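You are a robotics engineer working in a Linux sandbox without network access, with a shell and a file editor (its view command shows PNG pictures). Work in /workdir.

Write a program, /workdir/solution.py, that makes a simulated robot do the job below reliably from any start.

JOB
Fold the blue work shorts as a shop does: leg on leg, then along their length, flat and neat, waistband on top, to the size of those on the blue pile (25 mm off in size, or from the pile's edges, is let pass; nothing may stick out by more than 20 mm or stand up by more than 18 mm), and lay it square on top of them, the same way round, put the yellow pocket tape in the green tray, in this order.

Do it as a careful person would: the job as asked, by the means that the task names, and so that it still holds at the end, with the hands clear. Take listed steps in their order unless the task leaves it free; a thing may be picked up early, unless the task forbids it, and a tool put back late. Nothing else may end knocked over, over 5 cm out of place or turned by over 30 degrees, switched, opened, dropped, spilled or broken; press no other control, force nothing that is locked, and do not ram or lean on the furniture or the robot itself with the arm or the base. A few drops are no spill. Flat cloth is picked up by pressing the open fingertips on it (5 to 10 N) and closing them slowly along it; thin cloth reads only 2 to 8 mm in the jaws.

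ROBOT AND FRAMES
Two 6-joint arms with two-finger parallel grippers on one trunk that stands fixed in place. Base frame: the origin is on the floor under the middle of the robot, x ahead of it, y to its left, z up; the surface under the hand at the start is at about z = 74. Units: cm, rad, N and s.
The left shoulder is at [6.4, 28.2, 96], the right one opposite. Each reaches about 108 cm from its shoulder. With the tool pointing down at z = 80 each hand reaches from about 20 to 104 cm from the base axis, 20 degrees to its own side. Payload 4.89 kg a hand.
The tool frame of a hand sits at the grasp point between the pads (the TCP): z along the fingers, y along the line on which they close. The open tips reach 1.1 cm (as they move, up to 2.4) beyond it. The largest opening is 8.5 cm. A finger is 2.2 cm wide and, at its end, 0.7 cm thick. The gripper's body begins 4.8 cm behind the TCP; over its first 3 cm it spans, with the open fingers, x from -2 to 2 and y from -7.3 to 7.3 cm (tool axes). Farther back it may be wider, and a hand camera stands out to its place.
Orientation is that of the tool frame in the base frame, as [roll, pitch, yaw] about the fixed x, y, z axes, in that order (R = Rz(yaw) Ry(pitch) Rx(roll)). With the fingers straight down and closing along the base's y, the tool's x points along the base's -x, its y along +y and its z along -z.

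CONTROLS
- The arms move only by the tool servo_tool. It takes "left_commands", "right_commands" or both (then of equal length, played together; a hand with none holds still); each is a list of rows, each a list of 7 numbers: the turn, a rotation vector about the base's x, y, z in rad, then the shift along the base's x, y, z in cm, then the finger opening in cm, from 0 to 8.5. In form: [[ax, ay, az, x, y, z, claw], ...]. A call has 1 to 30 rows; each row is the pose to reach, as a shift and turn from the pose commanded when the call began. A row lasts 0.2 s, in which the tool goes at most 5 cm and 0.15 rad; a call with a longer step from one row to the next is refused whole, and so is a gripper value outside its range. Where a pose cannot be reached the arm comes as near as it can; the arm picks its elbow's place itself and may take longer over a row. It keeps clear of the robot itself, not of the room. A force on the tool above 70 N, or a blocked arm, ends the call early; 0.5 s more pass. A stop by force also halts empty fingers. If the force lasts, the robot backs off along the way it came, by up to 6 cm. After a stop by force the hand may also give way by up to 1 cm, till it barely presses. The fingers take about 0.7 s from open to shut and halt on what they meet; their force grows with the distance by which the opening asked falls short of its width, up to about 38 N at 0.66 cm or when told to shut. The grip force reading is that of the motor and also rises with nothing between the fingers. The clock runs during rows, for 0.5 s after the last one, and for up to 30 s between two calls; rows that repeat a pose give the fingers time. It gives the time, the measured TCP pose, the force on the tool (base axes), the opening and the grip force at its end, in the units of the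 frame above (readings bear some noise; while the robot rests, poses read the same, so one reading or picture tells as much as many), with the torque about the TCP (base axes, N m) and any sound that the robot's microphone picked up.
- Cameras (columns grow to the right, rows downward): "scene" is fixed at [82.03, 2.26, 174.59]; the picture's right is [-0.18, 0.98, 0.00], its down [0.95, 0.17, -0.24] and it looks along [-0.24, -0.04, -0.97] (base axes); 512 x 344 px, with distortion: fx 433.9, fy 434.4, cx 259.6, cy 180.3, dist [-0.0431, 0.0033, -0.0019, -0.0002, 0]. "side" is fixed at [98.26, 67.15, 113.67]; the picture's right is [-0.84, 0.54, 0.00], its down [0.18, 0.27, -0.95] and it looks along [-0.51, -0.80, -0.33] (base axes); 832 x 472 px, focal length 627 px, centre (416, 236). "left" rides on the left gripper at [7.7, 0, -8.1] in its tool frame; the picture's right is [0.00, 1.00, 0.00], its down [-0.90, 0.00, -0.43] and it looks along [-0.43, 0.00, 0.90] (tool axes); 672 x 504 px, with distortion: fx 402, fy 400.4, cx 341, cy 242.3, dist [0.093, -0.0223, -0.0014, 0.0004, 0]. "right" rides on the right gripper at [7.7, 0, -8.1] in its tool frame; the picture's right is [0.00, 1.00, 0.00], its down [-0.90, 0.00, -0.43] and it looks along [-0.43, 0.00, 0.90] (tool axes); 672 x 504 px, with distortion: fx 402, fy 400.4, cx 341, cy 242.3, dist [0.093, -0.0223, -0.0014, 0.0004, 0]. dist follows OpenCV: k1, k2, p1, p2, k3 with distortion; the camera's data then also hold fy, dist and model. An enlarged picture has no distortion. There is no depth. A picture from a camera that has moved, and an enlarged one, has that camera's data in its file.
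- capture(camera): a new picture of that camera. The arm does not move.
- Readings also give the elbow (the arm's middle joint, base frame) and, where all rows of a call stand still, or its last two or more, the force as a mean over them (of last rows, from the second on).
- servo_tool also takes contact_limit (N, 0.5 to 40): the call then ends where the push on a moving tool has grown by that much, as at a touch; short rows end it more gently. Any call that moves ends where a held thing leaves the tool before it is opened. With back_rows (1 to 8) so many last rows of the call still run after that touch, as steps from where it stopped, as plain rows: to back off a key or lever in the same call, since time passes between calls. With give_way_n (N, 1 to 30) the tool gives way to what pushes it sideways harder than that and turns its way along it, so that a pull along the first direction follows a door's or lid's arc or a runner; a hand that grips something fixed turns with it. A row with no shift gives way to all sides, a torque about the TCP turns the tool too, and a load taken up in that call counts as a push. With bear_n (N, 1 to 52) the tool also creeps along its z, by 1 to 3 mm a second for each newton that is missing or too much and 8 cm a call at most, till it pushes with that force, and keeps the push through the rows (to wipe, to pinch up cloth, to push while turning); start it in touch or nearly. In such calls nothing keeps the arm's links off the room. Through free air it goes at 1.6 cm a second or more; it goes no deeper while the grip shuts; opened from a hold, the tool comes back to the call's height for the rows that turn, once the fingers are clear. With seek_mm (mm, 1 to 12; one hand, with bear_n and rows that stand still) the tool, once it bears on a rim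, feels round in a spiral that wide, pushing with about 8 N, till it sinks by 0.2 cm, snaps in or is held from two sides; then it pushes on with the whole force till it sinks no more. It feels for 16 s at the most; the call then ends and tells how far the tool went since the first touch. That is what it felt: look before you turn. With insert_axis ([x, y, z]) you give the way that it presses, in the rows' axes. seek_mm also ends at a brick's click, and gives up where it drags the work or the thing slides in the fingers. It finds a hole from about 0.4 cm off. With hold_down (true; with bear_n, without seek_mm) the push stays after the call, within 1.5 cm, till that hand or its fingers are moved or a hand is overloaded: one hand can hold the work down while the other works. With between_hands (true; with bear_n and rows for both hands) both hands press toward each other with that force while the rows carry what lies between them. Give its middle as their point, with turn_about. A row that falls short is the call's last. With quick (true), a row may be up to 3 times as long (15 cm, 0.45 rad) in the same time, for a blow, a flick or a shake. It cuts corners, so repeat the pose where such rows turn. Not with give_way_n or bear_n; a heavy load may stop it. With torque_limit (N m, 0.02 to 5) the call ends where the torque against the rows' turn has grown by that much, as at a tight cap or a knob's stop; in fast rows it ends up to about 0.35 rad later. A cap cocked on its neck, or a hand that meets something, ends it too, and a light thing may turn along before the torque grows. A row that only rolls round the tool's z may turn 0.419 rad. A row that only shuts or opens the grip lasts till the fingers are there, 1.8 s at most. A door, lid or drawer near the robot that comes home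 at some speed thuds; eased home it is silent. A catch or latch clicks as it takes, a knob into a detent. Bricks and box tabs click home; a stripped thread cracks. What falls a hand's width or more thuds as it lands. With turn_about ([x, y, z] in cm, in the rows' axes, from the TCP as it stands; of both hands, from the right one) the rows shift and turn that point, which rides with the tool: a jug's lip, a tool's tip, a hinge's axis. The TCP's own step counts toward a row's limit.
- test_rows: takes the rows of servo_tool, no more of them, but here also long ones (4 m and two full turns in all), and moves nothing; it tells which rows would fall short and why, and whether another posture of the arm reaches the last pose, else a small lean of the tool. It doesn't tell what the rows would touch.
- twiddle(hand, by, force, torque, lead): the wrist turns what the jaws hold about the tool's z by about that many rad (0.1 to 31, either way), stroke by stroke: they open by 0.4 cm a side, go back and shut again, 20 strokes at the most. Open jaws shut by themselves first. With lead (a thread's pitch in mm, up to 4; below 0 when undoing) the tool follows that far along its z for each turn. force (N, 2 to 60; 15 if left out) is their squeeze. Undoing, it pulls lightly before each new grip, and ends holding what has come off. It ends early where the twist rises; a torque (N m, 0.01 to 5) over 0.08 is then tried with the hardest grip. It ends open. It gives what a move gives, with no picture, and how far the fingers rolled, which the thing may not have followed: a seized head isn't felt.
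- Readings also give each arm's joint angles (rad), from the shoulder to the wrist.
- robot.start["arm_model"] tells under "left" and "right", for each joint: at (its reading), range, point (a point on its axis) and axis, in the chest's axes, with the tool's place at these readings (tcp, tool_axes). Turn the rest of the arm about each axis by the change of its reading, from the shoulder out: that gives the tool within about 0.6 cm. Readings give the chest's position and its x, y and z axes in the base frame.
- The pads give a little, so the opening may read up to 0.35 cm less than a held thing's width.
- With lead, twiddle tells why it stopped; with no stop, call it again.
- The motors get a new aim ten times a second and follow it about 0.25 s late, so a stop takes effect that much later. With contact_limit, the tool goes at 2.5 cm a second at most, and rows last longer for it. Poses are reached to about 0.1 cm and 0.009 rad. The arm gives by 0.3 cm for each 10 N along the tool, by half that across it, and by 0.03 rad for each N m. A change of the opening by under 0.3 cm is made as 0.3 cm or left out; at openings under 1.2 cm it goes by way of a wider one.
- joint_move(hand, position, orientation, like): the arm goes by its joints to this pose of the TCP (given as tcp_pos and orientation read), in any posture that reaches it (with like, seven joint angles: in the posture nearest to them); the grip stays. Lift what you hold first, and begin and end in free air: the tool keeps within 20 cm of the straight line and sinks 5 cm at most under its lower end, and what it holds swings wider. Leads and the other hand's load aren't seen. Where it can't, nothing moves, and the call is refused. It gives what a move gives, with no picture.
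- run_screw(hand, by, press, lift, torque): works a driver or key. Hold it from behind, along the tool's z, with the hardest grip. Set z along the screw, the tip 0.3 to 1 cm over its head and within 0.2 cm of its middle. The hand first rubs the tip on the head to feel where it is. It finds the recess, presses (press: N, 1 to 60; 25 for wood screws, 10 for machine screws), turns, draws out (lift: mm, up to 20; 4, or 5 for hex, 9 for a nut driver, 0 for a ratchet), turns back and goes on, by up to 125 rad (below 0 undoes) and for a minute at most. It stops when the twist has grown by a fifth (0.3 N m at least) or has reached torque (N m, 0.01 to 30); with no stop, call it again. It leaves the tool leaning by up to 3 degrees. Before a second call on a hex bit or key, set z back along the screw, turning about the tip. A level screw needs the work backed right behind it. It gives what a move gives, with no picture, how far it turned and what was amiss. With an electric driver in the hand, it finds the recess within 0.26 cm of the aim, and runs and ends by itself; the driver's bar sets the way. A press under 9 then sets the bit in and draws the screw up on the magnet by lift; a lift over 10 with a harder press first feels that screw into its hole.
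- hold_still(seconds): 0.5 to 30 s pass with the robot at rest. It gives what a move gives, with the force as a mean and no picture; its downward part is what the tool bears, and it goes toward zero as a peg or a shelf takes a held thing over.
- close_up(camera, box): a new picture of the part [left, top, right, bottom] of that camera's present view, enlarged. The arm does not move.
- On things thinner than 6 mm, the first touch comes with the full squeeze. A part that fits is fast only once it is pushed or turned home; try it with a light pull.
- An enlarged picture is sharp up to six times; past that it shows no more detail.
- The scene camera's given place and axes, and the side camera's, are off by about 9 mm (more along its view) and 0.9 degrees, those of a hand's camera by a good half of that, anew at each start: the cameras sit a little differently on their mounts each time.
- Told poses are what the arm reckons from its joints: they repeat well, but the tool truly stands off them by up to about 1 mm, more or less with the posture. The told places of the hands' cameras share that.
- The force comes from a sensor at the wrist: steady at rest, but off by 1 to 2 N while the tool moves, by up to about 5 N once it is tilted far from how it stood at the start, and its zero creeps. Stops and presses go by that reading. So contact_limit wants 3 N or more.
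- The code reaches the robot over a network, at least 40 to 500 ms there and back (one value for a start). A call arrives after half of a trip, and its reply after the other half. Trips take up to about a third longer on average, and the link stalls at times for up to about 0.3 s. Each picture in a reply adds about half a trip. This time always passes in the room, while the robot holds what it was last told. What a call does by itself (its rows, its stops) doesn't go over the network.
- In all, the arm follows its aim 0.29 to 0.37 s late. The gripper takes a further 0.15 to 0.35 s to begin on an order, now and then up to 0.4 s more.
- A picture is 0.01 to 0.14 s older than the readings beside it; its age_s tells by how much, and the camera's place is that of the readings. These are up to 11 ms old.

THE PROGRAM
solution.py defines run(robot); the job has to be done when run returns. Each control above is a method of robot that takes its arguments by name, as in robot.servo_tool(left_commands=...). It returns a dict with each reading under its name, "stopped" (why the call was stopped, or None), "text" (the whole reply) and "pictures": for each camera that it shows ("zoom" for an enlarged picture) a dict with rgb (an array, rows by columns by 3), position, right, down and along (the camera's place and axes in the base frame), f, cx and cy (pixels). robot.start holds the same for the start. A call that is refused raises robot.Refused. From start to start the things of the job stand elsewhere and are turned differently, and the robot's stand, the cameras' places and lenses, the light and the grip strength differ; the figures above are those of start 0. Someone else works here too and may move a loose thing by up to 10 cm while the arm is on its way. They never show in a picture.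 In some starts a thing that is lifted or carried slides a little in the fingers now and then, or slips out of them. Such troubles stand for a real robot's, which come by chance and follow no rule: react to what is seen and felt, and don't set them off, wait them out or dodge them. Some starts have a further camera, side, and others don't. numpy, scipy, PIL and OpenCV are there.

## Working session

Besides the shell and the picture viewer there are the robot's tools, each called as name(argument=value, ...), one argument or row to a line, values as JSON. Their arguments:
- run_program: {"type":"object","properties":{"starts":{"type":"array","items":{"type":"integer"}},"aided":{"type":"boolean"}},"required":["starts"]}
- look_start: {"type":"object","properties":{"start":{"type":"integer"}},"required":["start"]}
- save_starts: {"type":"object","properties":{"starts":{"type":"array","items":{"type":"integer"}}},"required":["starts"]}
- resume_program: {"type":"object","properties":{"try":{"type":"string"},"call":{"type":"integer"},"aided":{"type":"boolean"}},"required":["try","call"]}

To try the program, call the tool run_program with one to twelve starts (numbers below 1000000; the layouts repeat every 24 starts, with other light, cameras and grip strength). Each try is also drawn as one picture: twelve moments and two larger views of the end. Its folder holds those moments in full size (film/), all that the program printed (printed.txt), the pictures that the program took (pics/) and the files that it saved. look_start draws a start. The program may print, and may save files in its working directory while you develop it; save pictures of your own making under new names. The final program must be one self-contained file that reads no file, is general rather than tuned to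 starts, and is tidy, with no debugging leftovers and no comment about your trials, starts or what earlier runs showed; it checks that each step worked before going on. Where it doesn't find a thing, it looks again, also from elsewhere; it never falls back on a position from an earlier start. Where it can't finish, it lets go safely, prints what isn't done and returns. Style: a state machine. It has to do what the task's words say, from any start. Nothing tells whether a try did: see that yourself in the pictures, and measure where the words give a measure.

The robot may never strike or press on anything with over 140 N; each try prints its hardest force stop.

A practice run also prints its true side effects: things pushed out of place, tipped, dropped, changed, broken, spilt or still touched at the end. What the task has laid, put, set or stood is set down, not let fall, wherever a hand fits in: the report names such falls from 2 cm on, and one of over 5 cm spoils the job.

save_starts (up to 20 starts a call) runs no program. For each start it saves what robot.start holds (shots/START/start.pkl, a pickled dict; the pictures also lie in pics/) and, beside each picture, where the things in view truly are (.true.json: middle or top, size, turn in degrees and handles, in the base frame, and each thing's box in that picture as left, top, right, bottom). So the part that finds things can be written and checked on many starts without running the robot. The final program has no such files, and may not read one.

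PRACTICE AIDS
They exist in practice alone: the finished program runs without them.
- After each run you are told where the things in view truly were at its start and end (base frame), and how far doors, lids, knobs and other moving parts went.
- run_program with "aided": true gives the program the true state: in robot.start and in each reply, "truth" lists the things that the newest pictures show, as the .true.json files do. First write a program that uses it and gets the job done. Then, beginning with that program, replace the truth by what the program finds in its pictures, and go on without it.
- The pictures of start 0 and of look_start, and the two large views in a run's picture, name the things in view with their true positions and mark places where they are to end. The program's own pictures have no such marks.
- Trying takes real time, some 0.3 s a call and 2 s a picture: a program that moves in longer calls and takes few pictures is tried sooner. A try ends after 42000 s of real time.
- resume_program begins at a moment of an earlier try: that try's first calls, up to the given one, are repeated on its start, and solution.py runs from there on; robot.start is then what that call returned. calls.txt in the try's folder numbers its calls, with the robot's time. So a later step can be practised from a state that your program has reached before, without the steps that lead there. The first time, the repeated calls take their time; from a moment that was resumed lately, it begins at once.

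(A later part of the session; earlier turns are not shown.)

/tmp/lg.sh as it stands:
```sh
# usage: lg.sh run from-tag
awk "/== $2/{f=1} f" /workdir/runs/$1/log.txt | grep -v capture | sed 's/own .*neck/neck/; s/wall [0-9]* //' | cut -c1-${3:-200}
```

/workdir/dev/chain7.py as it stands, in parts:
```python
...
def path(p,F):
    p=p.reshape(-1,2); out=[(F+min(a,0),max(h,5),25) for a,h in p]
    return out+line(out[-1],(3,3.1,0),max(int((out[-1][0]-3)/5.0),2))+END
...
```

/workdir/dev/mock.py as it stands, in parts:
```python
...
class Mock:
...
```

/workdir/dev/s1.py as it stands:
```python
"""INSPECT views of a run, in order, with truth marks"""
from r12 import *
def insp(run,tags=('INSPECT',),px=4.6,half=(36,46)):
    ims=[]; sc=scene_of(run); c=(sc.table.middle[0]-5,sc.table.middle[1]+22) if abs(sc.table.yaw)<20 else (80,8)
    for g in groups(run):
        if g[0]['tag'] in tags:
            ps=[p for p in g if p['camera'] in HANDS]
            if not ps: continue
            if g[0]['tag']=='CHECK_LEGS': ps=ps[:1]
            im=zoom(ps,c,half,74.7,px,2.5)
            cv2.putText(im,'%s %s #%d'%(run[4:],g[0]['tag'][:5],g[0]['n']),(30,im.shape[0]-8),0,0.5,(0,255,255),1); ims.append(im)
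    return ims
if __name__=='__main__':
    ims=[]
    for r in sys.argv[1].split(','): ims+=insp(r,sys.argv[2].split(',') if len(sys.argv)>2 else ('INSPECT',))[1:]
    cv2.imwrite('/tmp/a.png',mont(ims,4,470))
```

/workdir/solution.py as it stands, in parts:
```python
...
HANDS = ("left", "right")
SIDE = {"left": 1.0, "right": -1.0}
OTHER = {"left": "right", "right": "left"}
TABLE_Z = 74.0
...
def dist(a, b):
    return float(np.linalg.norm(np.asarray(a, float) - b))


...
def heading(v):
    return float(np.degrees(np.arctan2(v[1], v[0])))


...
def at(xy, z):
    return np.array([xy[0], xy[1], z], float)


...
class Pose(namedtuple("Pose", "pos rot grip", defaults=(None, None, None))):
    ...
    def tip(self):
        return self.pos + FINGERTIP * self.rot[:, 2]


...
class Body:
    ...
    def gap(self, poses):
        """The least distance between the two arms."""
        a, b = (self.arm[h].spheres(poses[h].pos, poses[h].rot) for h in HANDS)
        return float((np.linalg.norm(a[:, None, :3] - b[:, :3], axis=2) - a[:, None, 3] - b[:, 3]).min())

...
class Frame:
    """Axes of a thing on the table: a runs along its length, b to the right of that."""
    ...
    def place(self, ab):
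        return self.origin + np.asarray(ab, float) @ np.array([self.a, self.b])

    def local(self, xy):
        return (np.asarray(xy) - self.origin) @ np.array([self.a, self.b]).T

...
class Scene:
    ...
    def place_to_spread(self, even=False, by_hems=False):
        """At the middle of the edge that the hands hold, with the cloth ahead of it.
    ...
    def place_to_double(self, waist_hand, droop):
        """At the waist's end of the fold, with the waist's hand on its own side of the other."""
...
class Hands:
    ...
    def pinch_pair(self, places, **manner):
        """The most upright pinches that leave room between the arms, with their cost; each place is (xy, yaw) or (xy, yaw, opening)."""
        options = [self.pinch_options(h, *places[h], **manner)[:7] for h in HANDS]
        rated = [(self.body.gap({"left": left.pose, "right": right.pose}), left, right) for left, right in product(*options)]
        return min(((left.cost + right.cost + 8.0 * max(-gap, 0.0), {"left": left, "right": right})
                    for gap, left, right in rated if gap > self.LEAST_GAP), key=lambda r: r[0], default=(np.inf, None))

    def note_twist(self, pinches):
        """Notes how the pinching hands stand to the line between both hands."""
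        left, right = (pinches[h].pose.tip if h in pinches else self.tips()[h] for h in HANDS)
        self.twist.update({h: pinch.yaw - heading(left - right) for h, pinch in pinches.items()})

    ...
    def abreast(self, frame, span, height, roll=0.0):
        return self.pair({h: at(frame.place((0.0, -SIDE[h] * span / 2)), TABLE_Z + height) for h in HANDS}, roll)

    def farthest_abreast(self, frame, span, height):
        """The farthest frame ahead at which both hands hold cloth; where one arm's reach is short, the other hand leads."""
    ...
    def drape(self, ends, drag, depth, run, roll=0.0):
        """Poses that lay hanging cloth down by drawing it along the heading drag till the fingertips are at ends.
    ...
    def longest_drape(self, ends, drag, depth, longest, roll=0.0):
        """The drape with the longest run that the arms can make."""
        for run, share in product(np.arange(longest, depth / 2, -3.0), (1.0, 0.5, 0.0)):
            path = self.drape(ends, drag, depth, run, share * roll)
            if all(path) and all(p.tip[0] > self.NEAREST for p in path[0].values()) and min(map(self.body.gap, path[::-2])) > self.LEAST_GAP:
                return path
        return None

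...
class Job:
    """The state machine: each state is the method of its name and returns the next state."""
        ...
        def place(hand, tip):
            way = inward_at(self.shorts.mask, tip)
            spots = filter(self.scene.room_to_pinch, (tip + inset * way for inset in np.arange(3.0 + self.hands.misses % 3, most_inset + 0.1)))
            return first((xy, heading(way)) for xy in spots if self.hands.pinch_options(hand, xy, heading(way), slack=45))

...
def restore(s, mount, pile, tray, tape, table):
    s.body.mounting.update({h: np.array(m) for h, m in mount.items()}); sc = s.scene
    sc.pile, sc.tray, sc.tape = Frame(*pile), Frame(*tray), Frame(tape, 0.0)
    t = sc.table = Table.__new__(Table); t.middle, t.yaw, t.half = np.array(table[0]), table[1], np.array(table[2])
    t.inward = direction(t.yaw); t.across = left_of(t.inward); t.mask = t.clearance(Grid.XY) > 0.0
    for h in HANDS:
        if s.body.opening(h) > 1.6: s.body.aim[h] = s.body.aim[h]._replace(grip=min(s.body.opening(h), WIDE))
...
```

View /tmp/a.png

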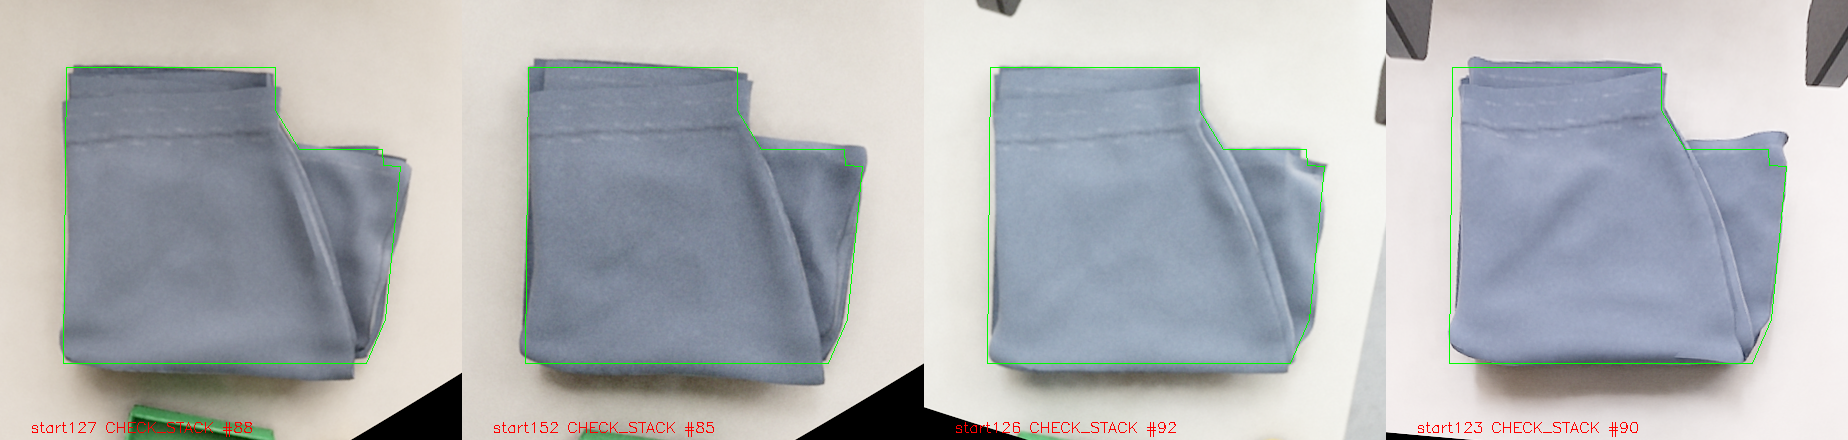

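```bash
cd /workdir; sed -n 60,76p runs/020_start122/log.txt | cut -c1-200; grep -n 'servo_tool\|capture' runs/020_start122/calls.txt | sed -n 36,40p | cut -c1-200; cd dev; cat > /tmp/t21.py <<'E'
import sys,time
sys.path.insert(0,'/workdir/dev')
from mock import *
spec=importlib.util.spec_from_file_location('sol','/workdir/solution.py'); os.makedirs('/tmp/mock/x',exist_ok=True); os.chdir('/tmp/mock/x'); sol=importlib.util.module_from_spec(spec); spec.loader.exec_module(sol)
m=Mock(2,None,()); j=sol.Job(m); H=j.hands
sol.restore(j,{},([75.8,-11.5],17.5),([70.2,-25.9],90.),[69,-44.6],([93.6,3.9],0.36,[31,54.8]))
f=j.scene.place_to_spread(); print(f.origin,f.yaw)
for tw in (-180,-135,-90,-45,0,45,90):
    H.twist={'left':-90.,'right':tw}
    try: far=H.farthest_abreast(f,58,52.)
    except Exception as e: print(tw,'far fails'); continue
    print(tw,f.local(far.origin),far.yaw,[(s,[bool(H.abreast(far,s,h,r)) for h in (49,) for r in (25,12,0)]) for s in (20,30,40,50,58)])
E
python3 /tmp/t21.py
```

```text
== LIFT_HEAP
  #32 rows 8 wall 261 t 59.8  L [78.2 19.3 76.7] F[ 0.3 -0.1  1.2] o4.47
       own [[93.6, 25.3, 74.1], [95.9, 7.8, 74.1], [90.9, 18.5, 76.1], [93.8, 19.7, 76.8]] neck [94.9, 24.9, 76.4] top 82.0 open 0.21
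  #33 rows 13 wall 393 t 63.2  L [78.4 19.3 76.9] F[0.5 0.1 7.8] o0.60
       own [[93.2, 25.3, 74.1], [95.9, 7.8, 74.1], [90.9, 18.5, 76.1], [93.6, 19.8, 76.8]] neck [94.6, 25.1, 76.5] top 81.9 open 0.2
  #34 rows 2 wall 425 t 64.5  L [78.  19.4 80.3] F[ 1.   0.2 -1.1] o0.57
       own [[92.5, 25.3, 74.1], [95.9, 7.8, 74.1], [90.5, 18.5, 76.0], [93.2, 19.8, 76.7]] neck [94.0, 25.1, 76.4] top 81.9 open 0.2
== TAKE_TAIL
  #35 rows 30 wall 585 t 71.7  L [ 80.9  36.2 102.8] F[-0.2 -0.5 -0.6] o0.57 R [ 44. -46. 116.] F[-0.3  0.5  0. ] o8.52
       own [[81.1, 44.0, 86.2], [76.5, 16.9, 74.1], [91.1, 19.9, 74.2], [86.3, 24.1, 74.1]] neck [92.1, 15.8, 74.6] top 102.2 open 0.27
  #36 rows 9 wall 654 t 74.4  L [ 80.9  43.2 100.8] F[-0.1 -0.5 -0.9] o0.57 R [ 71.2   2.3 110.8] F[ 0.   0.4 -0.4] o8.52
       own [[81.6, 49.3, 83.2], [76.5, 16.9, 74.1], [91.1, 19.9, 74.3], [86.3, 24.1, 74.1]] neck [92.3, 15.9, 74.7] top 100.2 open 0.29
  #37 capture right TAKE_TAIL
  #38 rows 7 wall 725 t 77.3  R [75.7 18.7 77. ] F[0.6 1.4 4.3] o4.56
       own [[82.2, 49.6, 83.3], [76.4, 17.0, 74.1], [91.1, 19.9, 74.2], [86.3, 24.1, 74.1]] neck [92.3, 15.9, 74.6] top 100.2 open 0.29
  #39 rows 13 wall 876 t 80.8  R [75.9 18.7 77. ] F[1.5 1.9 7.3] o0.27
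       own [[82.2, 49.4, 83.1], [76.5, 18.0, 74.1], [91.1, 19.9, 74.2], [86.3, 24.1, 74.1]] neck [92.3, 15.9, 74.7] top 100.1 open 0.28
36:36 74.4 s servo_tool
37:37 74.7 s capture
38:38 77.3 s servo_tool
39:39 80.8 s servo_tool
40:40 82.1 s servo_tool
[65. 18.] 0.36
-180 [38.5  0. ] 0.36 [(20, [False, False, False]), (30, [False, False, False]), (40, [False, True, True]), (50, [True, True, True]), (58, [True, True, True])]
-135 [38.5  0. ] 0.36 [(20, [False, False, False]), (30, [False, False, False]), (40, [False, True, True]), (50, [True, True, True]), (58, [True, True, True])]
-90 [38.5  0. ] 0.36 [(20, [False, False, False]), (30, [False, False, False]), (40, [False, True, True]), (50, [True, True, True]), (58, [True, True, True])]
-45 [38.5  0. ] 0.36 [(20, [False, False, False]), (30, [False, False, False]), (40, [False, True, True]), (50, [True, True, True]), (58, [True, True, True])]
0 [38.5  0. ] 0.36 [(20, [False, False, False]), (30, [False, False, False]), (40, [False, True, True]), (50, [True, True, True]), (58, [True, True, True])]
45 [38.5  0. ] 0.36 [(20, [False, False, False]), (30, [False, False, False]), (40, [False, True, True]), (50, [True, True, True]), (58, [True, True, True])]
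90 [38.5  0. ] 0.36 [(20, [False, False, False]), (30, [False, False, False]), (40, [False, True, True]), (50, [True, True, True]), (58, [True, True, True])]
```

```bash
cd /workdir/dev; python3 s1.py 020_start127,020_start152,020_start134,020_start126,020_start123 INSPECT,CHECK_LEGS; sh /tmp/lg.sh 020_start134 SPREAD 230 | head -80
```

```text
== SPREAD
  #44 rows 13 t 86.7  L [ 72.2  37.7 126.1] F[ 1. -2. -3.] o0.52 R [ 71.7  -2.1 125. ] F[1.6 4.9 0.7] o0.28
       neck [72.2, 11.5, 91.7] top 126.8 open 0.15
  #45 rows 11 t 88.7 stopped in row 4 (right hand): the force on the tool changed by as much as was asked; the commanded pose now l L [ 72.2  39.5 126.1] F[ 1.3 -5.1 -2.4] o0.56 R [ 71.6  -3.9 124.9] F[1.8 7.5 0.1] o0.28
       neck [71.5, 14.1, 94.5] top 126.7 open 0.16
  #46 rows 17 t 93.2  L [61.  38.8 77.8] F[ 1.3 -1.   1.8] o0.52 R [61.2 -2.9 77.6] F[0.6 1.  1.1] o0.24
       neck [86.9, 14.1, 74.2] top 79.8 open 0.56
  #47 rows 7 t 95.4  L [61.1 38.8 84.2] F[ 0.2  0.3 -0.1] o4.04 R [61.2 -2.8 84.2] F[-0.5 -0.3 -0.5] o4.04
       neck [86.9, 14.1, 74.2] top 79.8 open 0.57
== INSPECT
  #48 rows 6 t 97.5  L [ 70.5  32.3 122.9] F[-0.3  0.4  0.2] o8.52 R [ 68.5  -3.4 122.1] F[-0.4 -1.   0. ] o8.52
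       neck [86.9, 14.1, 74.2] top 79.8 open 0.57
area 1434.75 seam (array([87.2, 13.1]), -18.65742109584623, array([63.9, 21. ]), 24.600000000000005, [[-0.5, 0.4, 6.0], [-1.0, 5.0, 0.5]], 'band', 2.750000000000006) lay (array([61., 18.]), 0.22051239013671875, [array([61. , 38.8]
== REGRIP
  #51 rows 10 t 102.0  L [74.3 46.8 76.7] F[0.2 0.1 1.3] o4.56 R [69.3 -6.6 76.7] F[-0.3 -1.   2.4] o4.56
       neck [86.9, 14.1, 74.2] top 79.8 open 0.57
  #52 rows 13 t 105.4  L [74.6 46.8 77. ] F[ 2.9 -1.1  9.8] o0.60 R [69.5 -6.6 76.8] F[0.2 0.5 6.2] o0.40
       neck [86.9, 14.1, 74.2] top 79.8 open 0.56
  #53 rows 2 t 107.2  L [74.  45.8 80.1] F[ 0.1  0.1 -0.3] o0.28 R [69.3 -5.7 80.3] F[ 0.  -0.8 -0.3] o0.40
       neck [86.9, 14.1, 74.2] top 79.8 open 0.55
== SPREAD
  #54 rows 12 t 110.9  L [ 70.9  43.7 126.2] F[ 1.3 -1.5 -3.2] o0.28 R [ 70.6  -7.9 125.7] F[1.5 3.6 0.5] o0.36
       neck [81.6, 14.8, 88.4] top 126.2 open 0.28
  #55 rows 4 t 113.3  L [ 70.9  47.8 126.2] F[ 1.  -3.2 -2.4] o0.28 R [ 70.6 -11.9 125.7] F[1.1 4.7 0.3] o0.36
       neck [73.1, 14.4, 89.7] top 126.0 open 0.15
  #56 rows 16 t 117.6  L [54.8 47.  77.7] F[ 1.  -0.7  0.6] o0.28 R [ 55.1 -11.1  77.7] F[ 0.6 -0.9  0.6] o0.32
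       neck [90.1, 13.5, 74.6] top 77.9 open 0.65
  #57 rows 7 t 119.8  L [54.9 47.  84.2] F[0.5 0.1 0.3] o3.96 R [ 55.2 -11.1  84.1] F[ 0.4 -1.3 -0.1] o4.04
       neck [90.1, 13.5, 74.6] top 77.6 open 0.66
== INSPECT
  #58 rows 9 t 122.4  L [ 68.   32.3 123.5] F[-0.4  0.4  0.1] o8.52 R [ 65.8  -2.5 122.8] F[ 0.  -0.6 -0.1] o8.52
       neck [90.1, 13.5, 74.6] top 77.6 open 0.66
area 1530.625 seam (array([89.9, 13. ]), -8.578196950370915, array([62.3, 17.1]), 27.90000000000001, [[0.5, 1.3, 2.2], [0.5, -0.4, 1.1]], 'band', 5.8750000000000036) lay (array([55., 18.]), 0.22051239013671875, [array([58.2, 47.1]
== LEG_ON_LEG
  #61 rows 9 t 144.4  L [65.  16.5 76.7] F[ 0.4  0.  -0.3] o5.04 R [85.5 13.4 76.4] F[0.6 1.3 1.5] o7.00
       neck [90.1, 13.5, 74.6] top 77.6 open 0.66
  #62 rows 17 t 148.7  L [65.3 16.4 76.8] F[ 0.6 -2.4  7.9] o0.40 R [85.7 13.3 76.8] F[2.2 1.  9.2] o0.60
       neck [89.8, 12.8, 76.7] top 77.6 open 0.62
  #63 rows 2 t 150.5  L [64.9 16.5 80.3] F[ 0.7 -0.4 -1.5] o0.32 R [85.4 13.4 80. ] F[-0.9  1.3  0.5] o0.48
       neck [89.4, 13.0, 79.7] top 80.7 open 0.61
== LAY_DOUBLED
  #64 rows 17 t 154.8  L [ 69.7  16.  108.1] F[ 1.6 -1.6 -2. ] o0.32 R [ 80.8  14.9 125.6] F[ 0.7  2.1 -1.5] o0.48
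       neck [84.5, 15.0, 127.6] top 128.2 open 0.11
  #67 rows 18 t 159.9  L [ 38.2  25.9 116.5] F[-0.4 -3.4  3.5] o0.32 R [ 37.4   8.9 128.9] F[-0.1  3.7 -5. ] o0.48
       neck [37.6, 4.7, 128.4] top 129.4 open 0.12
  #70 rows 21 t 165.5  L [88.9 24.9 77.8] F[ 2.2 -1.1  4.4] o0.32 R [98.2  6.6 77.9] F[-1.2  4.5  1.7] o0.48
       neck [101.1, 3.5, 77.7] top 78.4 open 0.45
  #71 rows 7 t 167.7  L [90.  26.9 83.4] F[-0.5  0.5  0.8] o2.60 R [94.8  6.1 82.6] F[1.8 2.  1.8] o2.60
       neck [104.5, 5.7, 74.9] top 78.2 open 0.48
doubled [103.   6.] -55.0 C [1.1, -1.1, 74.9] W [-0.5, 15.9, 76.9] [0.6, 15.4, 74.1] H [-42.8, 29.7, 72.5] [-47.5, 26.2, 75.4] top 78.2 box [[-43.8, 29.4], [0.7, 16.2], [1.0, -1.5], [-44.7, 4.9]] twist {'left': -179.99999999999997
== CHECK_LEGS
  #72 rows 7 t 170.2  L [ 73.6  17.5 117.7] F[0.2 0.6 0.1] o8.48 R [ 80.5 -24.6 115.6] F[ 0.2 -0.4  0. ] o8.52
       neck [104.5, 5.6, 75.0] top 78.2 open 0.48
doubled [106.    7.3] -50.1480410684409 C [0.4, 2.2, 75.0] W [-2.7, 18.9, 76.9] [-1.6, 18.5, 74.1] H [-46.0, 29.1, 72.5] [-50.4, 25.2, 75.4] top 78.2 box [[-47.0, 28.7], [-1.5, 19.4], [0.3, 1.8], [-45.8, 4.3]] twist {'left': -179.
lacks 1.239011287689209 beyond (3.1499996185302734, array([58.2, 32.2])) pile [80.4 -8.9] 2.5259052300980613
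== INSPECT
  #76 rows 4 t 173.3  L [ 72.3  31.4 123.5] F[-0.3 -0.2 -0.1] o8.48 R [ 66.7  -4.6 122.1] F[-0.1 -1.2  0.7] o8.52
       neck [104.5, 5.6, 75.0] top 78.2 open 0.48
area 1157.3125 seam (array([89.9, 13. ]), -8.578196950370915, array([62.3, 17.1]), 27.90000000000001, [[-5.5, -3.1, -0.4], [-5.4, -13.4, -17.0]], 'band', 4.0) lay None
== LIFT_HEAP
  #79 rows 8 t 177.2  L [60.  31.2 76.8] F[ 0.  -0.3  0.8] o4.52
       neck [104.5, 5.6, 75.0] top 78.2 open 0.48
  #80 rows 13 t 181.2  L [60.2 31.2 76.8] F[ 0.6 -1.   7.2] o0.72
       neck [104.5, 5.6, 75.0] top 78.2 open 0.47
  #81 rows 2 t 182.4  L [59.9 31.2 80.4] F[ 0.1 -0.1 -0.9] o0.64
       neck [104.4, 5.7, 75.1] top 79.3 open 0.47
== TAKE_TAIL
  #82 rows 30 t 185.8 stopped in row 12 (left hand): the held thing left the tool; the commanded pose is now the measured one L [ 61.5  27.2 113.8] F[-0.1  0.3 -0.3] o0.00 R [ 44. -46. 116.] F[ 0.4 -1.   0. ] o8.52
     ! stopped in row 12 (left hand): the held thing left the tool; the commanded pose is now the measured one
       neck [99.7, 10.2, 75.8] top 78.2 open 0.41
TROUBLE Trouble('stopped in row 12 (left hand): the held thing left the tool; the commanded pose is now the measured one')
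== trouble
== INSPECT
  #85 rows 6 t 188.5  L [ 71.   28.1 123.5] F[ 0.   0.4 -0.3] o8.52 R [ 65.2  -7.7 122. ] F[ 0.1 -1.3 -0.6] o8.52
       neck [99.7, 10.2, 75.8] top 78.2 open 0.41
area 973.3125 seam (array([89.9, 13. ]), -8.578196950370915, array([62.3, 17.1]), 27.90000000000001, [[-7.2, -5.9, -5.5], [-5.2, -13.3, -17.0]], 'band', 4.0) lay None
== LIFT_HEAP
  #88 rows 8 t 192.4  L [60.6 34.8 76.9] F[-1.3  0.3  7.5] o4.52
       neck [99.7, 10.2, 75.8] top 78.2 open 0.42
  #89 rows 13 t 195.8  L [60.6 34.7 77.1] F[-0.6 -0.5  8.1] o0.48
```

View /tmp/a.png

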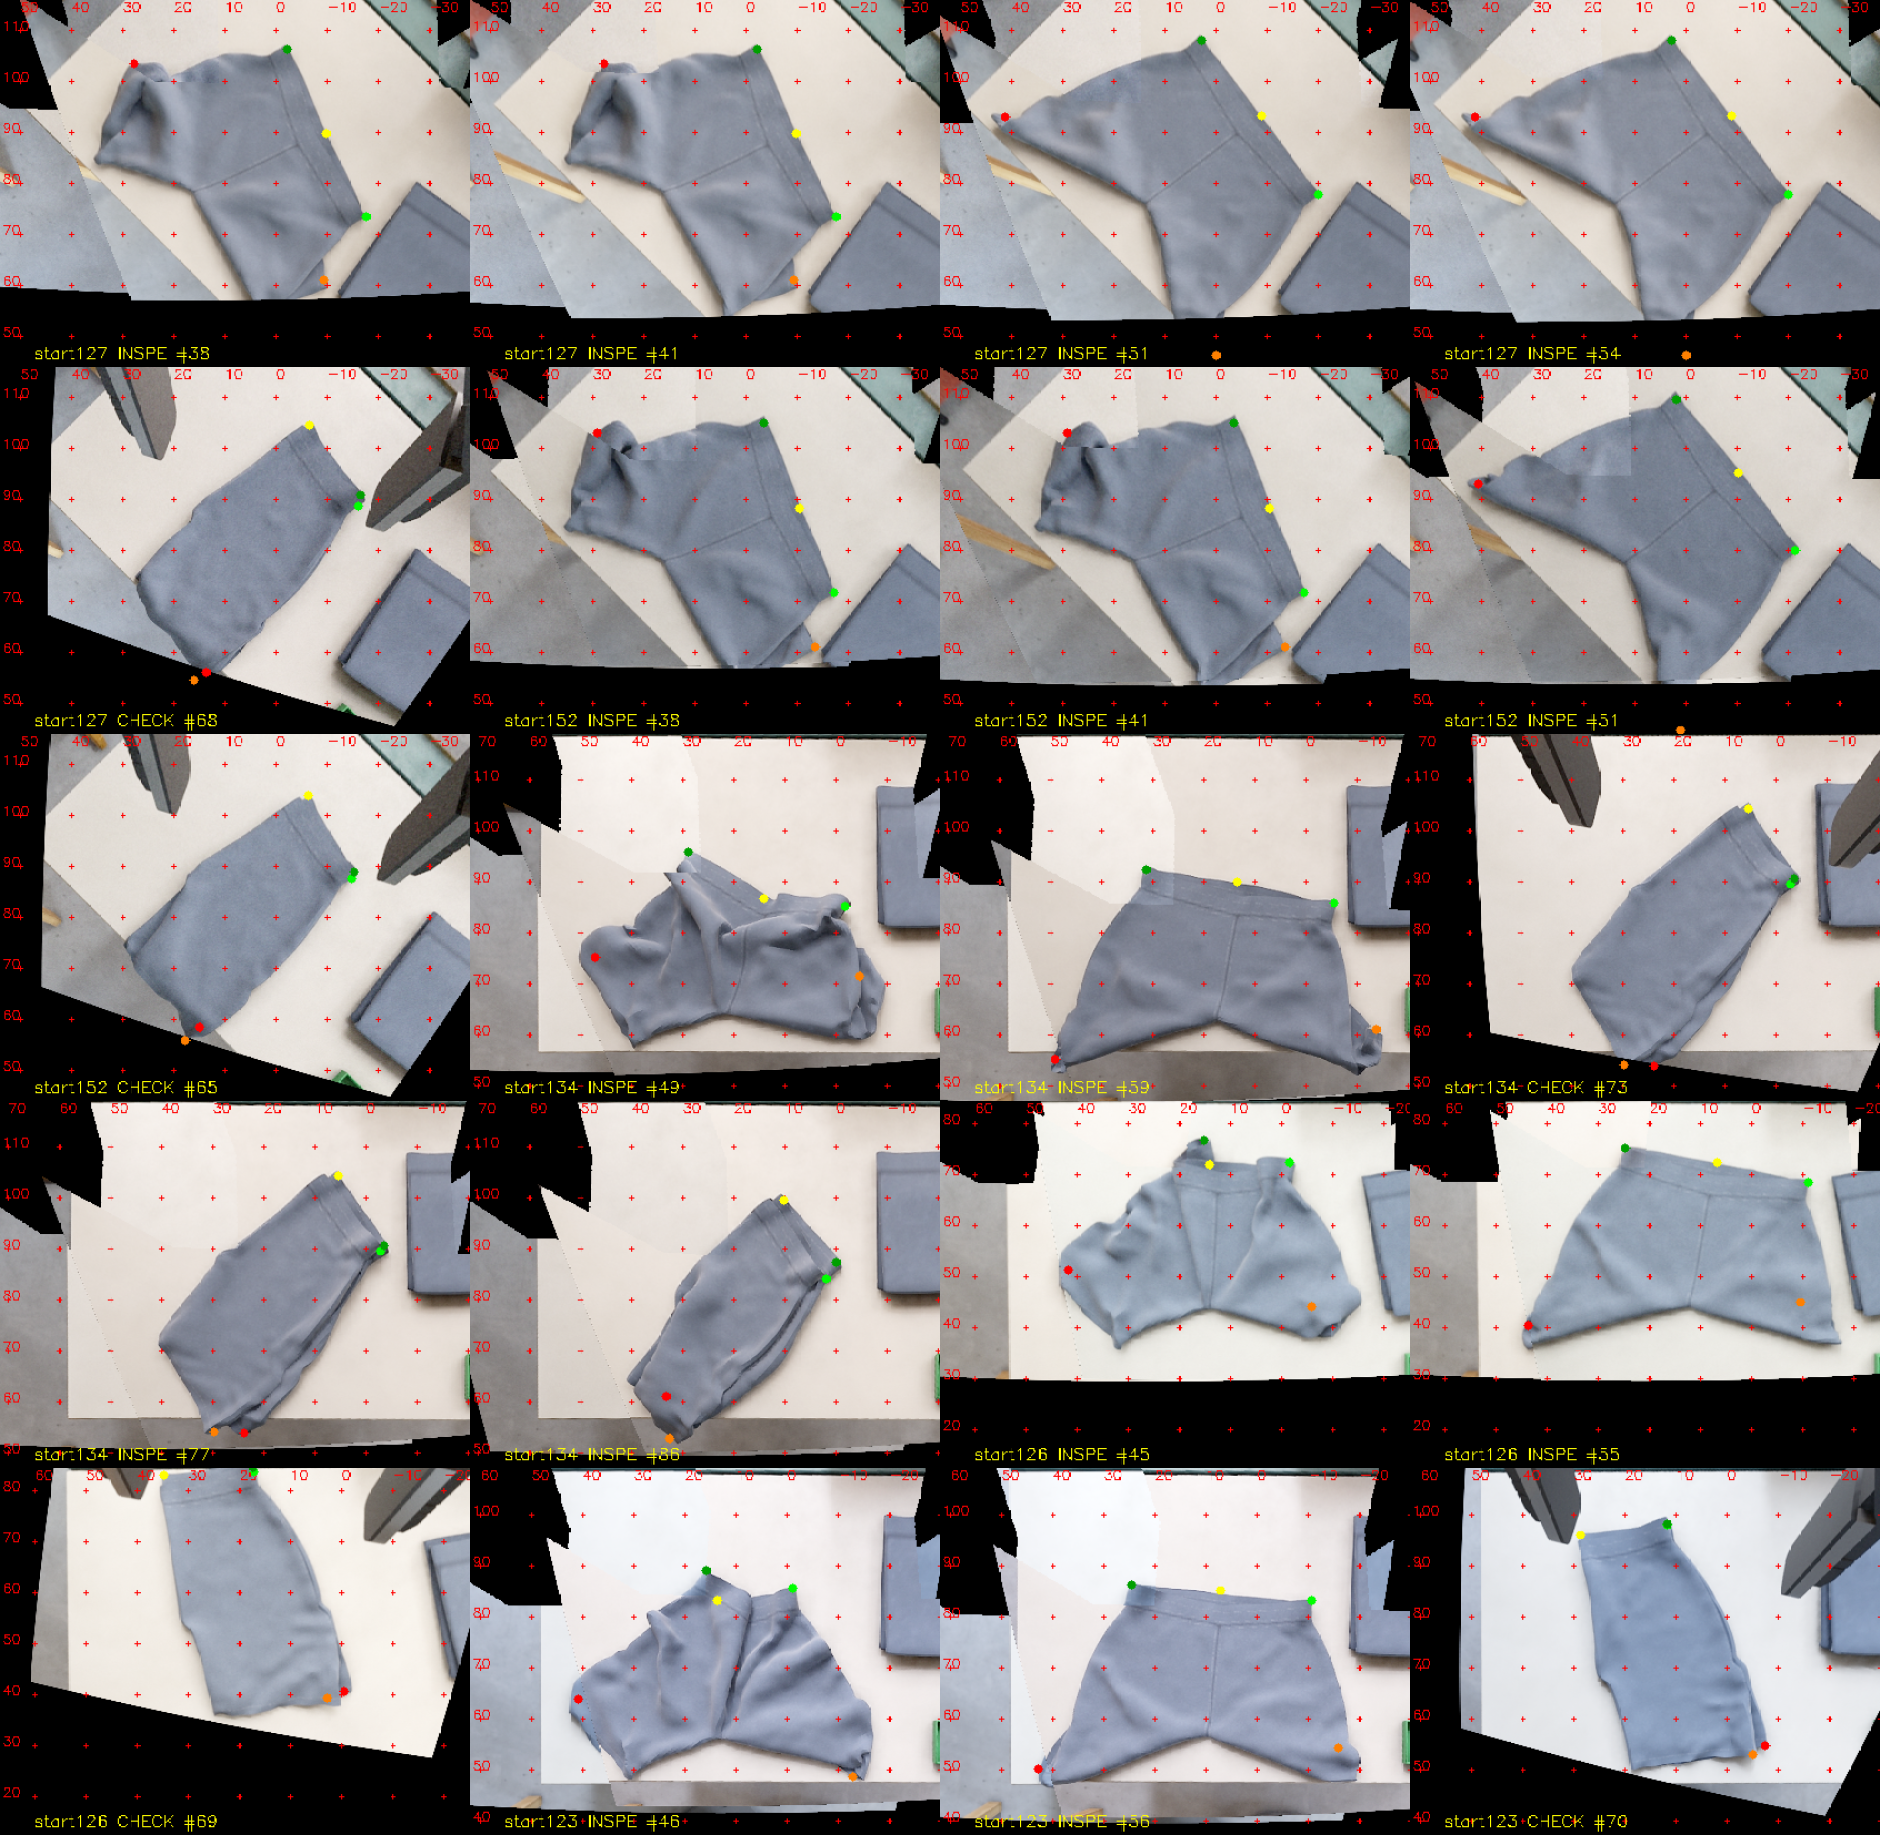

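```bash
cd /workdir/dev; grep -h '^doubled' ../runs/01[5-8]_*/log.txt ../runs/020_*/log.txt /dev/null | head -0; for d in ../runs/01[678]_* ../runs/020_*; do echo $(basename $d) $(grep -A8 '== CHECK_LEGS' $d/log.txt | grep '^doubled\|^lacks' | sed 's/box.*twist/tw/; s/pile.*//; s/array//' | cut -c1-175); done; cat > /tmp/t22.py <<'E'
import sys,time
sys.path.insert(0,'/workdir/dev')
from mock import *
spec=importlib.util.spec_from_file_location('sol','/workdir/solution.py'); os.makedirs('/tmp/mock/x',exist_ok=True); os.chdir('/tmp/mock/x'); sol=importlib.util.module_from_spec(spec); spec.loader.exec_module(sol)
from sol import * if False else None
E
cat > /tmp/t22.py <<'E'
import sys,time
sys.path.insert(0,'/workdir/dev')
from mock import *
spec=importlib.util.spec_from_file_location('sol','/workdir/solution.py'); os.makedirs('/tmp/mock/x',exist_ok=True); os.chdir('/tmp/mock/x'); sol=importlib.util.module_from_spec(spec); spec.loader.exec_module(sol)
globals().update({k:v for k,v in vars(sol).items() if not k.startswith('__')})
m=Mock(14,None,()); j=Job(m); hands=j.hands
restore(j,{},([80.4,-8.9],2.5),([65.4,-26],90.),[64,-45.5],([88.1,3.7],0.22,[30.8,55]))
seam=Frame([89.9,13.],-8.578); notch=np.array([62.3,17.1])
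top, crotch = seam.place([(1.7 - 5.875, .3), (3.2 - dist(seam.origin, notch), .3)])
yaw, span = heading(top - crotch), dist(top, crotch) + 0.3
t=time.process_time()
options = [(*hands.pinch_pair({h: (top, yaw + skew, 7.0), OTHER[h]: (crotch, yaw - skew, 5.0)}, leans=j.LEANS), h, skew) for h in HANDS for skew in (0.0, -15.0, 15.0)]
print('cpu',time.process_time()-t,top,crotch,span)
for c, pinches, wh, sk in sorted((o for o in options if o[1]), key=lambda o: o[0] - 20.0 * SIDE[o[2]] + 2.0 * abs(o[3])):
    t=time.process_time()
    frame = j.scene.place_to_double(wh, j.DROOP); t1=time.process_time()-t
    ends = {wh: at(frame.place((-2.3, 2.0)), TABLE_Z + 1.5), OTHER[wh]: at(frame.place((-2.3 - span, 2.0)), TABLE_Z + 1.5)}
    hands.note_twist(pinches)
    path = hands.longest_drape(ends, frame.yaw + 90.0 - j.DROOP, 33.5, 50.0, 45.0 * SIDE[wh])
    print(c,wh,sk,frame.origin,frame.yaw,bool(path),hands.twist,'cpu %.1f %.1f'%(t1,time.process_time()-t),path and min(dist(path[0][h].tip[:2],path[-1][h].tip[:2]) for h in HANDS))
    if not path:
        p=hands.drape(ends, frame.yaw + 90.0 - j.DROOP, 33.5, 50.0, 0.); print('   ',[None if q is None else round(j.body.gap(q),1) for q in p])
E
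python3 /tmp/t22.py
```

```text
016_start27
016_start33
016_start40 doubled [99.2 20.8] 3.607507877989404 C [0.1, 0.0, 74.4] W [-0.2, 16.5, 77.0] [0.5, 17.4, 74.3] H [-45.7, 31.8, 74.2] [-45.3, 30.6, 77.0] top 78.1 tw {'left': -1.3322676295501 doubled [101.1 20.8] -1.4197732767784834 C [-0.4, 1.0, 74.1] W [0.6, 13.5, 76.8] [0.7, 16.7, 74.7] H [-43.6, 35.3, 74.8] [-43.6, 31.9, 76.8] top 77.9 tw {'left': -5.773159728 doubled [97.9 20. ] -0.8856953871758133 C [-15.7, 15.4, 75.3] W [-9.3, 11.7, 74.4] [-8.7, 14.2, 75.7] H [-42.9, 30.2, 74.2] [-41.4, 28.6, 76.4] top 78.9 tw {'left': -3.1086244
016_start45
016_start72
016_start79
017_start101 doubled [100.6 19.6] -19.73790538690159 C [-9.1, 17.7, 75.0] W [-1.7, 15.9, 74.1] [-5.2, 14.9, 75.0] H [-35.5, 26.5, 74.1] [-38.5, 32.5, 70.1] top 79.1 tw {'left': -9.3258734 lacks 5.319303512573242 beyond (4.6968994140625, ([60. , -0.5]))
017_start104
017_start107 doubled [84.4 16.6] -18.778857644220444 C [-3.8, 18.6, 74.1] W [-0.6, 12.9, 74.1] [-6.9, 10.5, 75.7] H [-28.0, 31.8, 75.4] [-33.2, 36.3, 75.9] top 79.2 tw {'left': -5.32907051 lacks 9.314504623413086 beyond (8.74224853515625, ([47. , -8.8])) doubled [87.4 23.6] 4.711257312657074 C [-0.3, 1.2, 75.2] W [-0.9, 19.2, 74.8] [-0.7, 16.4, 76.5] H [-43.6, 28.9, 78.0] [-44.4, 25.9, 76.2] top 78.7 tw {'left': -6.21724893790 lacks 1.6363486051559448 beyond (2.049224853515625, ([53.8, -9.8]))
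017_start109 doubled [93.8 27.6] 3.3584956651026125 C [-0.7, 0.3, 75.9] W [-0.1, 17.6, 74.1] [-1.6, 18.7, 76.0] H [-46.8, 27.9, 76.2] [-42.3, 31.2, 75.2] top 77.2 tw {'left': 0.0, 'right': lacks 1.531861662864685 beyond (2.196899890899658, ([53.2, -6.2]))
017_start96 doubled [97.3 29.9] 3.6754126702168275 C [-0.2, 1.0, 74.4] W [-0.9, 18.4, 76.6] [-0.3, 18.5, 74.6] H [-45.5, 29.3, 75.5] [-44.9, 25.6, 76.0] top 77.9 tw {'left': -7.1054273576 lacks 1.0341781377792358 beyond (0.699999988079071, ([56., 24.]))
017_start99 doubled [94. 27.9] 5.311385507919953 C [-0.2, 0.9, 74.5] W [-0.4, 17.7, 77.1] [-0.6, 18.4, 74.7] H [-46.8, 29.0, 74.1] [-46.8, 30.5, 76.6] top 78.4 tw {'left': 3.996802888650 lacks 1.6808485984802246 beyond (2.098449945449829, ([65., -5.]))
018_start102 doubled [78.7 32.4] 2.600848753725511 C [-9.9, 18.3, 74.4] W [-5.8, 16.9, 74.1] [-6.6, 12.6, 74.1] H [-37.9, 21.7, 75.7] [-41.7, 25.8, 75.2] top 79.3 tw {'left': -8.8817841970 lacks 6.10351037979126 beyond (1.75, ([80.5, 31.2])) doubled [79.2 32.2] -0.8511072134710577 C [1.0, 3.4, 74.7] W [-3.0, 14.6, 74.2] [-9.1, 19.6, 75.0] H [-46.7, 27.9, 76.5] [-42.7, 20.4, 74.4] top 78.5 tw {'left': -2.4424906541 lacks 5.745669364929199 beyond (3.6453495025634766, ([59.5, 3.8]))
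018_start103
018_start110 doubled [104. 5.2] -52.74795532825063 C [-0.7, 0.8, 75.8] W [-3.2, 18.9, 76.2] [0.8, 17.3, 74.7] H [-44.9, 30.2, 71.9] [-50.0, 23.6, 76.1] top 77.8 tw {'left': -195.6015184 lacks 2.9100100994110107 beyond (2.6492247581481934, ([58., 32.]))
018_start125 doubled [105.4 21.6] -0.8095755725624821 C [0.7, 1.2, 74.2] W [0.8, 17.6, 75.6] [-0.4, 18.7, 74.7] H [-43.6, 23.6, 74.1] [-45.9, 29.2, 76.0] top 77.5 tw {'left': -8.437694987 lacks 1.4664231538772583 beyond (1.75, ([107., 5.]))
018_start128
018_start98 doubled [98. 33.3] -0.014560635872648772 C [0.4, 1.0, 74.1] W [-0.7, 17.3, 76.1] [-0.4, 18.7, 74.5] H [-35.4, 26.2, 63.9] [-40.4, 26.7, 63.5] top 77.3 tw {'left': 3.552713678 lacks 1.5086807012557983 beyond (0.3499999940395355, ([81.8, 9. ]))
020_start122
020_start123 doubled [96.3 28.7] 6.579192754777132 C [-0.3, -0.0, 74.5] W [-0.4, 17.1, 76.9] [-0.0, 17.1, 74.6] H [-45.5, 31.1, 75.2] [-46.9, 28.4, 76.5] top 78.0 tw {'left': -3.5527136788 lacks 1.8223901987075806 beyond (2.147675037384033, ([57.8, -7.2]))
020_start126 doubled [82.5 35.4] 7.184249134722681 C [0.5, 0.5, 74.8] W [-1.1, 18.2, 77.9] [0.2, 18.0, 74.8] H [-45.8, 30.2, 74.2] [-46.9, 26.8, 76.3] top 78.4 tw {'left': 0.0, 'right': -3 lacks 1.2973707914352417 beyond (2.147675037384033, ([43. , -1.5]))
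020_start127 doubled [105.2 -5.9] -52.92301656538514 C [0.1, 0.9, 76.0] W [-1.8, 19.1, 77.5] [-0.1, 17.8, 74.8] H [-45.2, 27.4, 70.4] [-48.1, 27.2, 71.0] top 78.1 tw {'left': -180.0, 'rig lacks 1.629231572151184 beyond (0.8992249965667725, ([75.5, 27. ]))
020_start134 doubled [106. 7.3] -50.1480410684409 C [0.4, 2.2, 75.0] W [-2.7, 18.9, 76.9] [-1.6, 18.5, 74.1] H [-46.0, 29.1, 72.5] [-50.4, 25.2, 75.4] top 78.2 tw {'left': -179.99999999 lacks 1.239011287689209 beyond (3.1499996185302734, ([58.2, 32.2]))
020_start152 doubled [104.3 -5.4] -55.93409198584855 C [0.5, 0.9, 75.2] W [-1.5, 19.1, 76.9] [-0.4, 18.3, 74.4] H [-42.5, 26.7, 68.2] [-46.2, 27.2, 68.7] top 77.6 tw {'left': -180.0, 'rig lacks 1.492140531539917 beyond (0.7992249727249146, ([103.5, -6.8]))
cpu 0.675377371 [85.7 13.3] [65.4 16.4] 20.827867236182033
16.794850762552755 left 0.0 [105.  34.] 0.0 False {'left': -5.329070518200751e-15, 'right': 0.0} cpu 0.4 6.6 None
    [0.5, 0.5, 0.6, -0.2, -0.9, -0.3, -0.1, 0.7, -1.4, -1.1, -0.8, 1.3, -0.6, None, None, None, 6.8, 6.1, 3.2, 3.2]
15.0 left 15.0 [105.  34.] 0.0 False {'left': 15.350536341853978, 'right': -14.649463658146017} cpu 0.3 6.3 None
    [0.5, 0.5, 0.6, -0.2, -0.9, -0.3, -0.1, 0.7, -1.4, -1.1, -0.8, 1.3, -0.6, None, None, None, 6.0, 6.1, 3.2, 3.2]
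18.010510202198375 left -15.0 [105.  34.] 0.0 False {'left': -15.23343129121817, 'right': 14.766568708781836} cpu 0.3 5.9 None
    [0.5, 0.5, 0.6, -0.2, -0.9, -0.3, -0.1, 0.7, -1.4, -1.1, -0.8, 1.3, -0.6, None, None, None, 6.9, 6.1, 3.2, 3.2]
56.63314872386472 right 0.0 [103.   6.] -55.0 True {'left': -180.00000000000003, 'right': -180.00000000000003} cpu 0.3 0.5 50.00000000000001
34.38556947166917 right 15.0 [103.   6.] -55.0 True {'left': -195.6205371332142, 'right': -165.6205371332142} cpu 0.3 0.5 50.00000000000001
```

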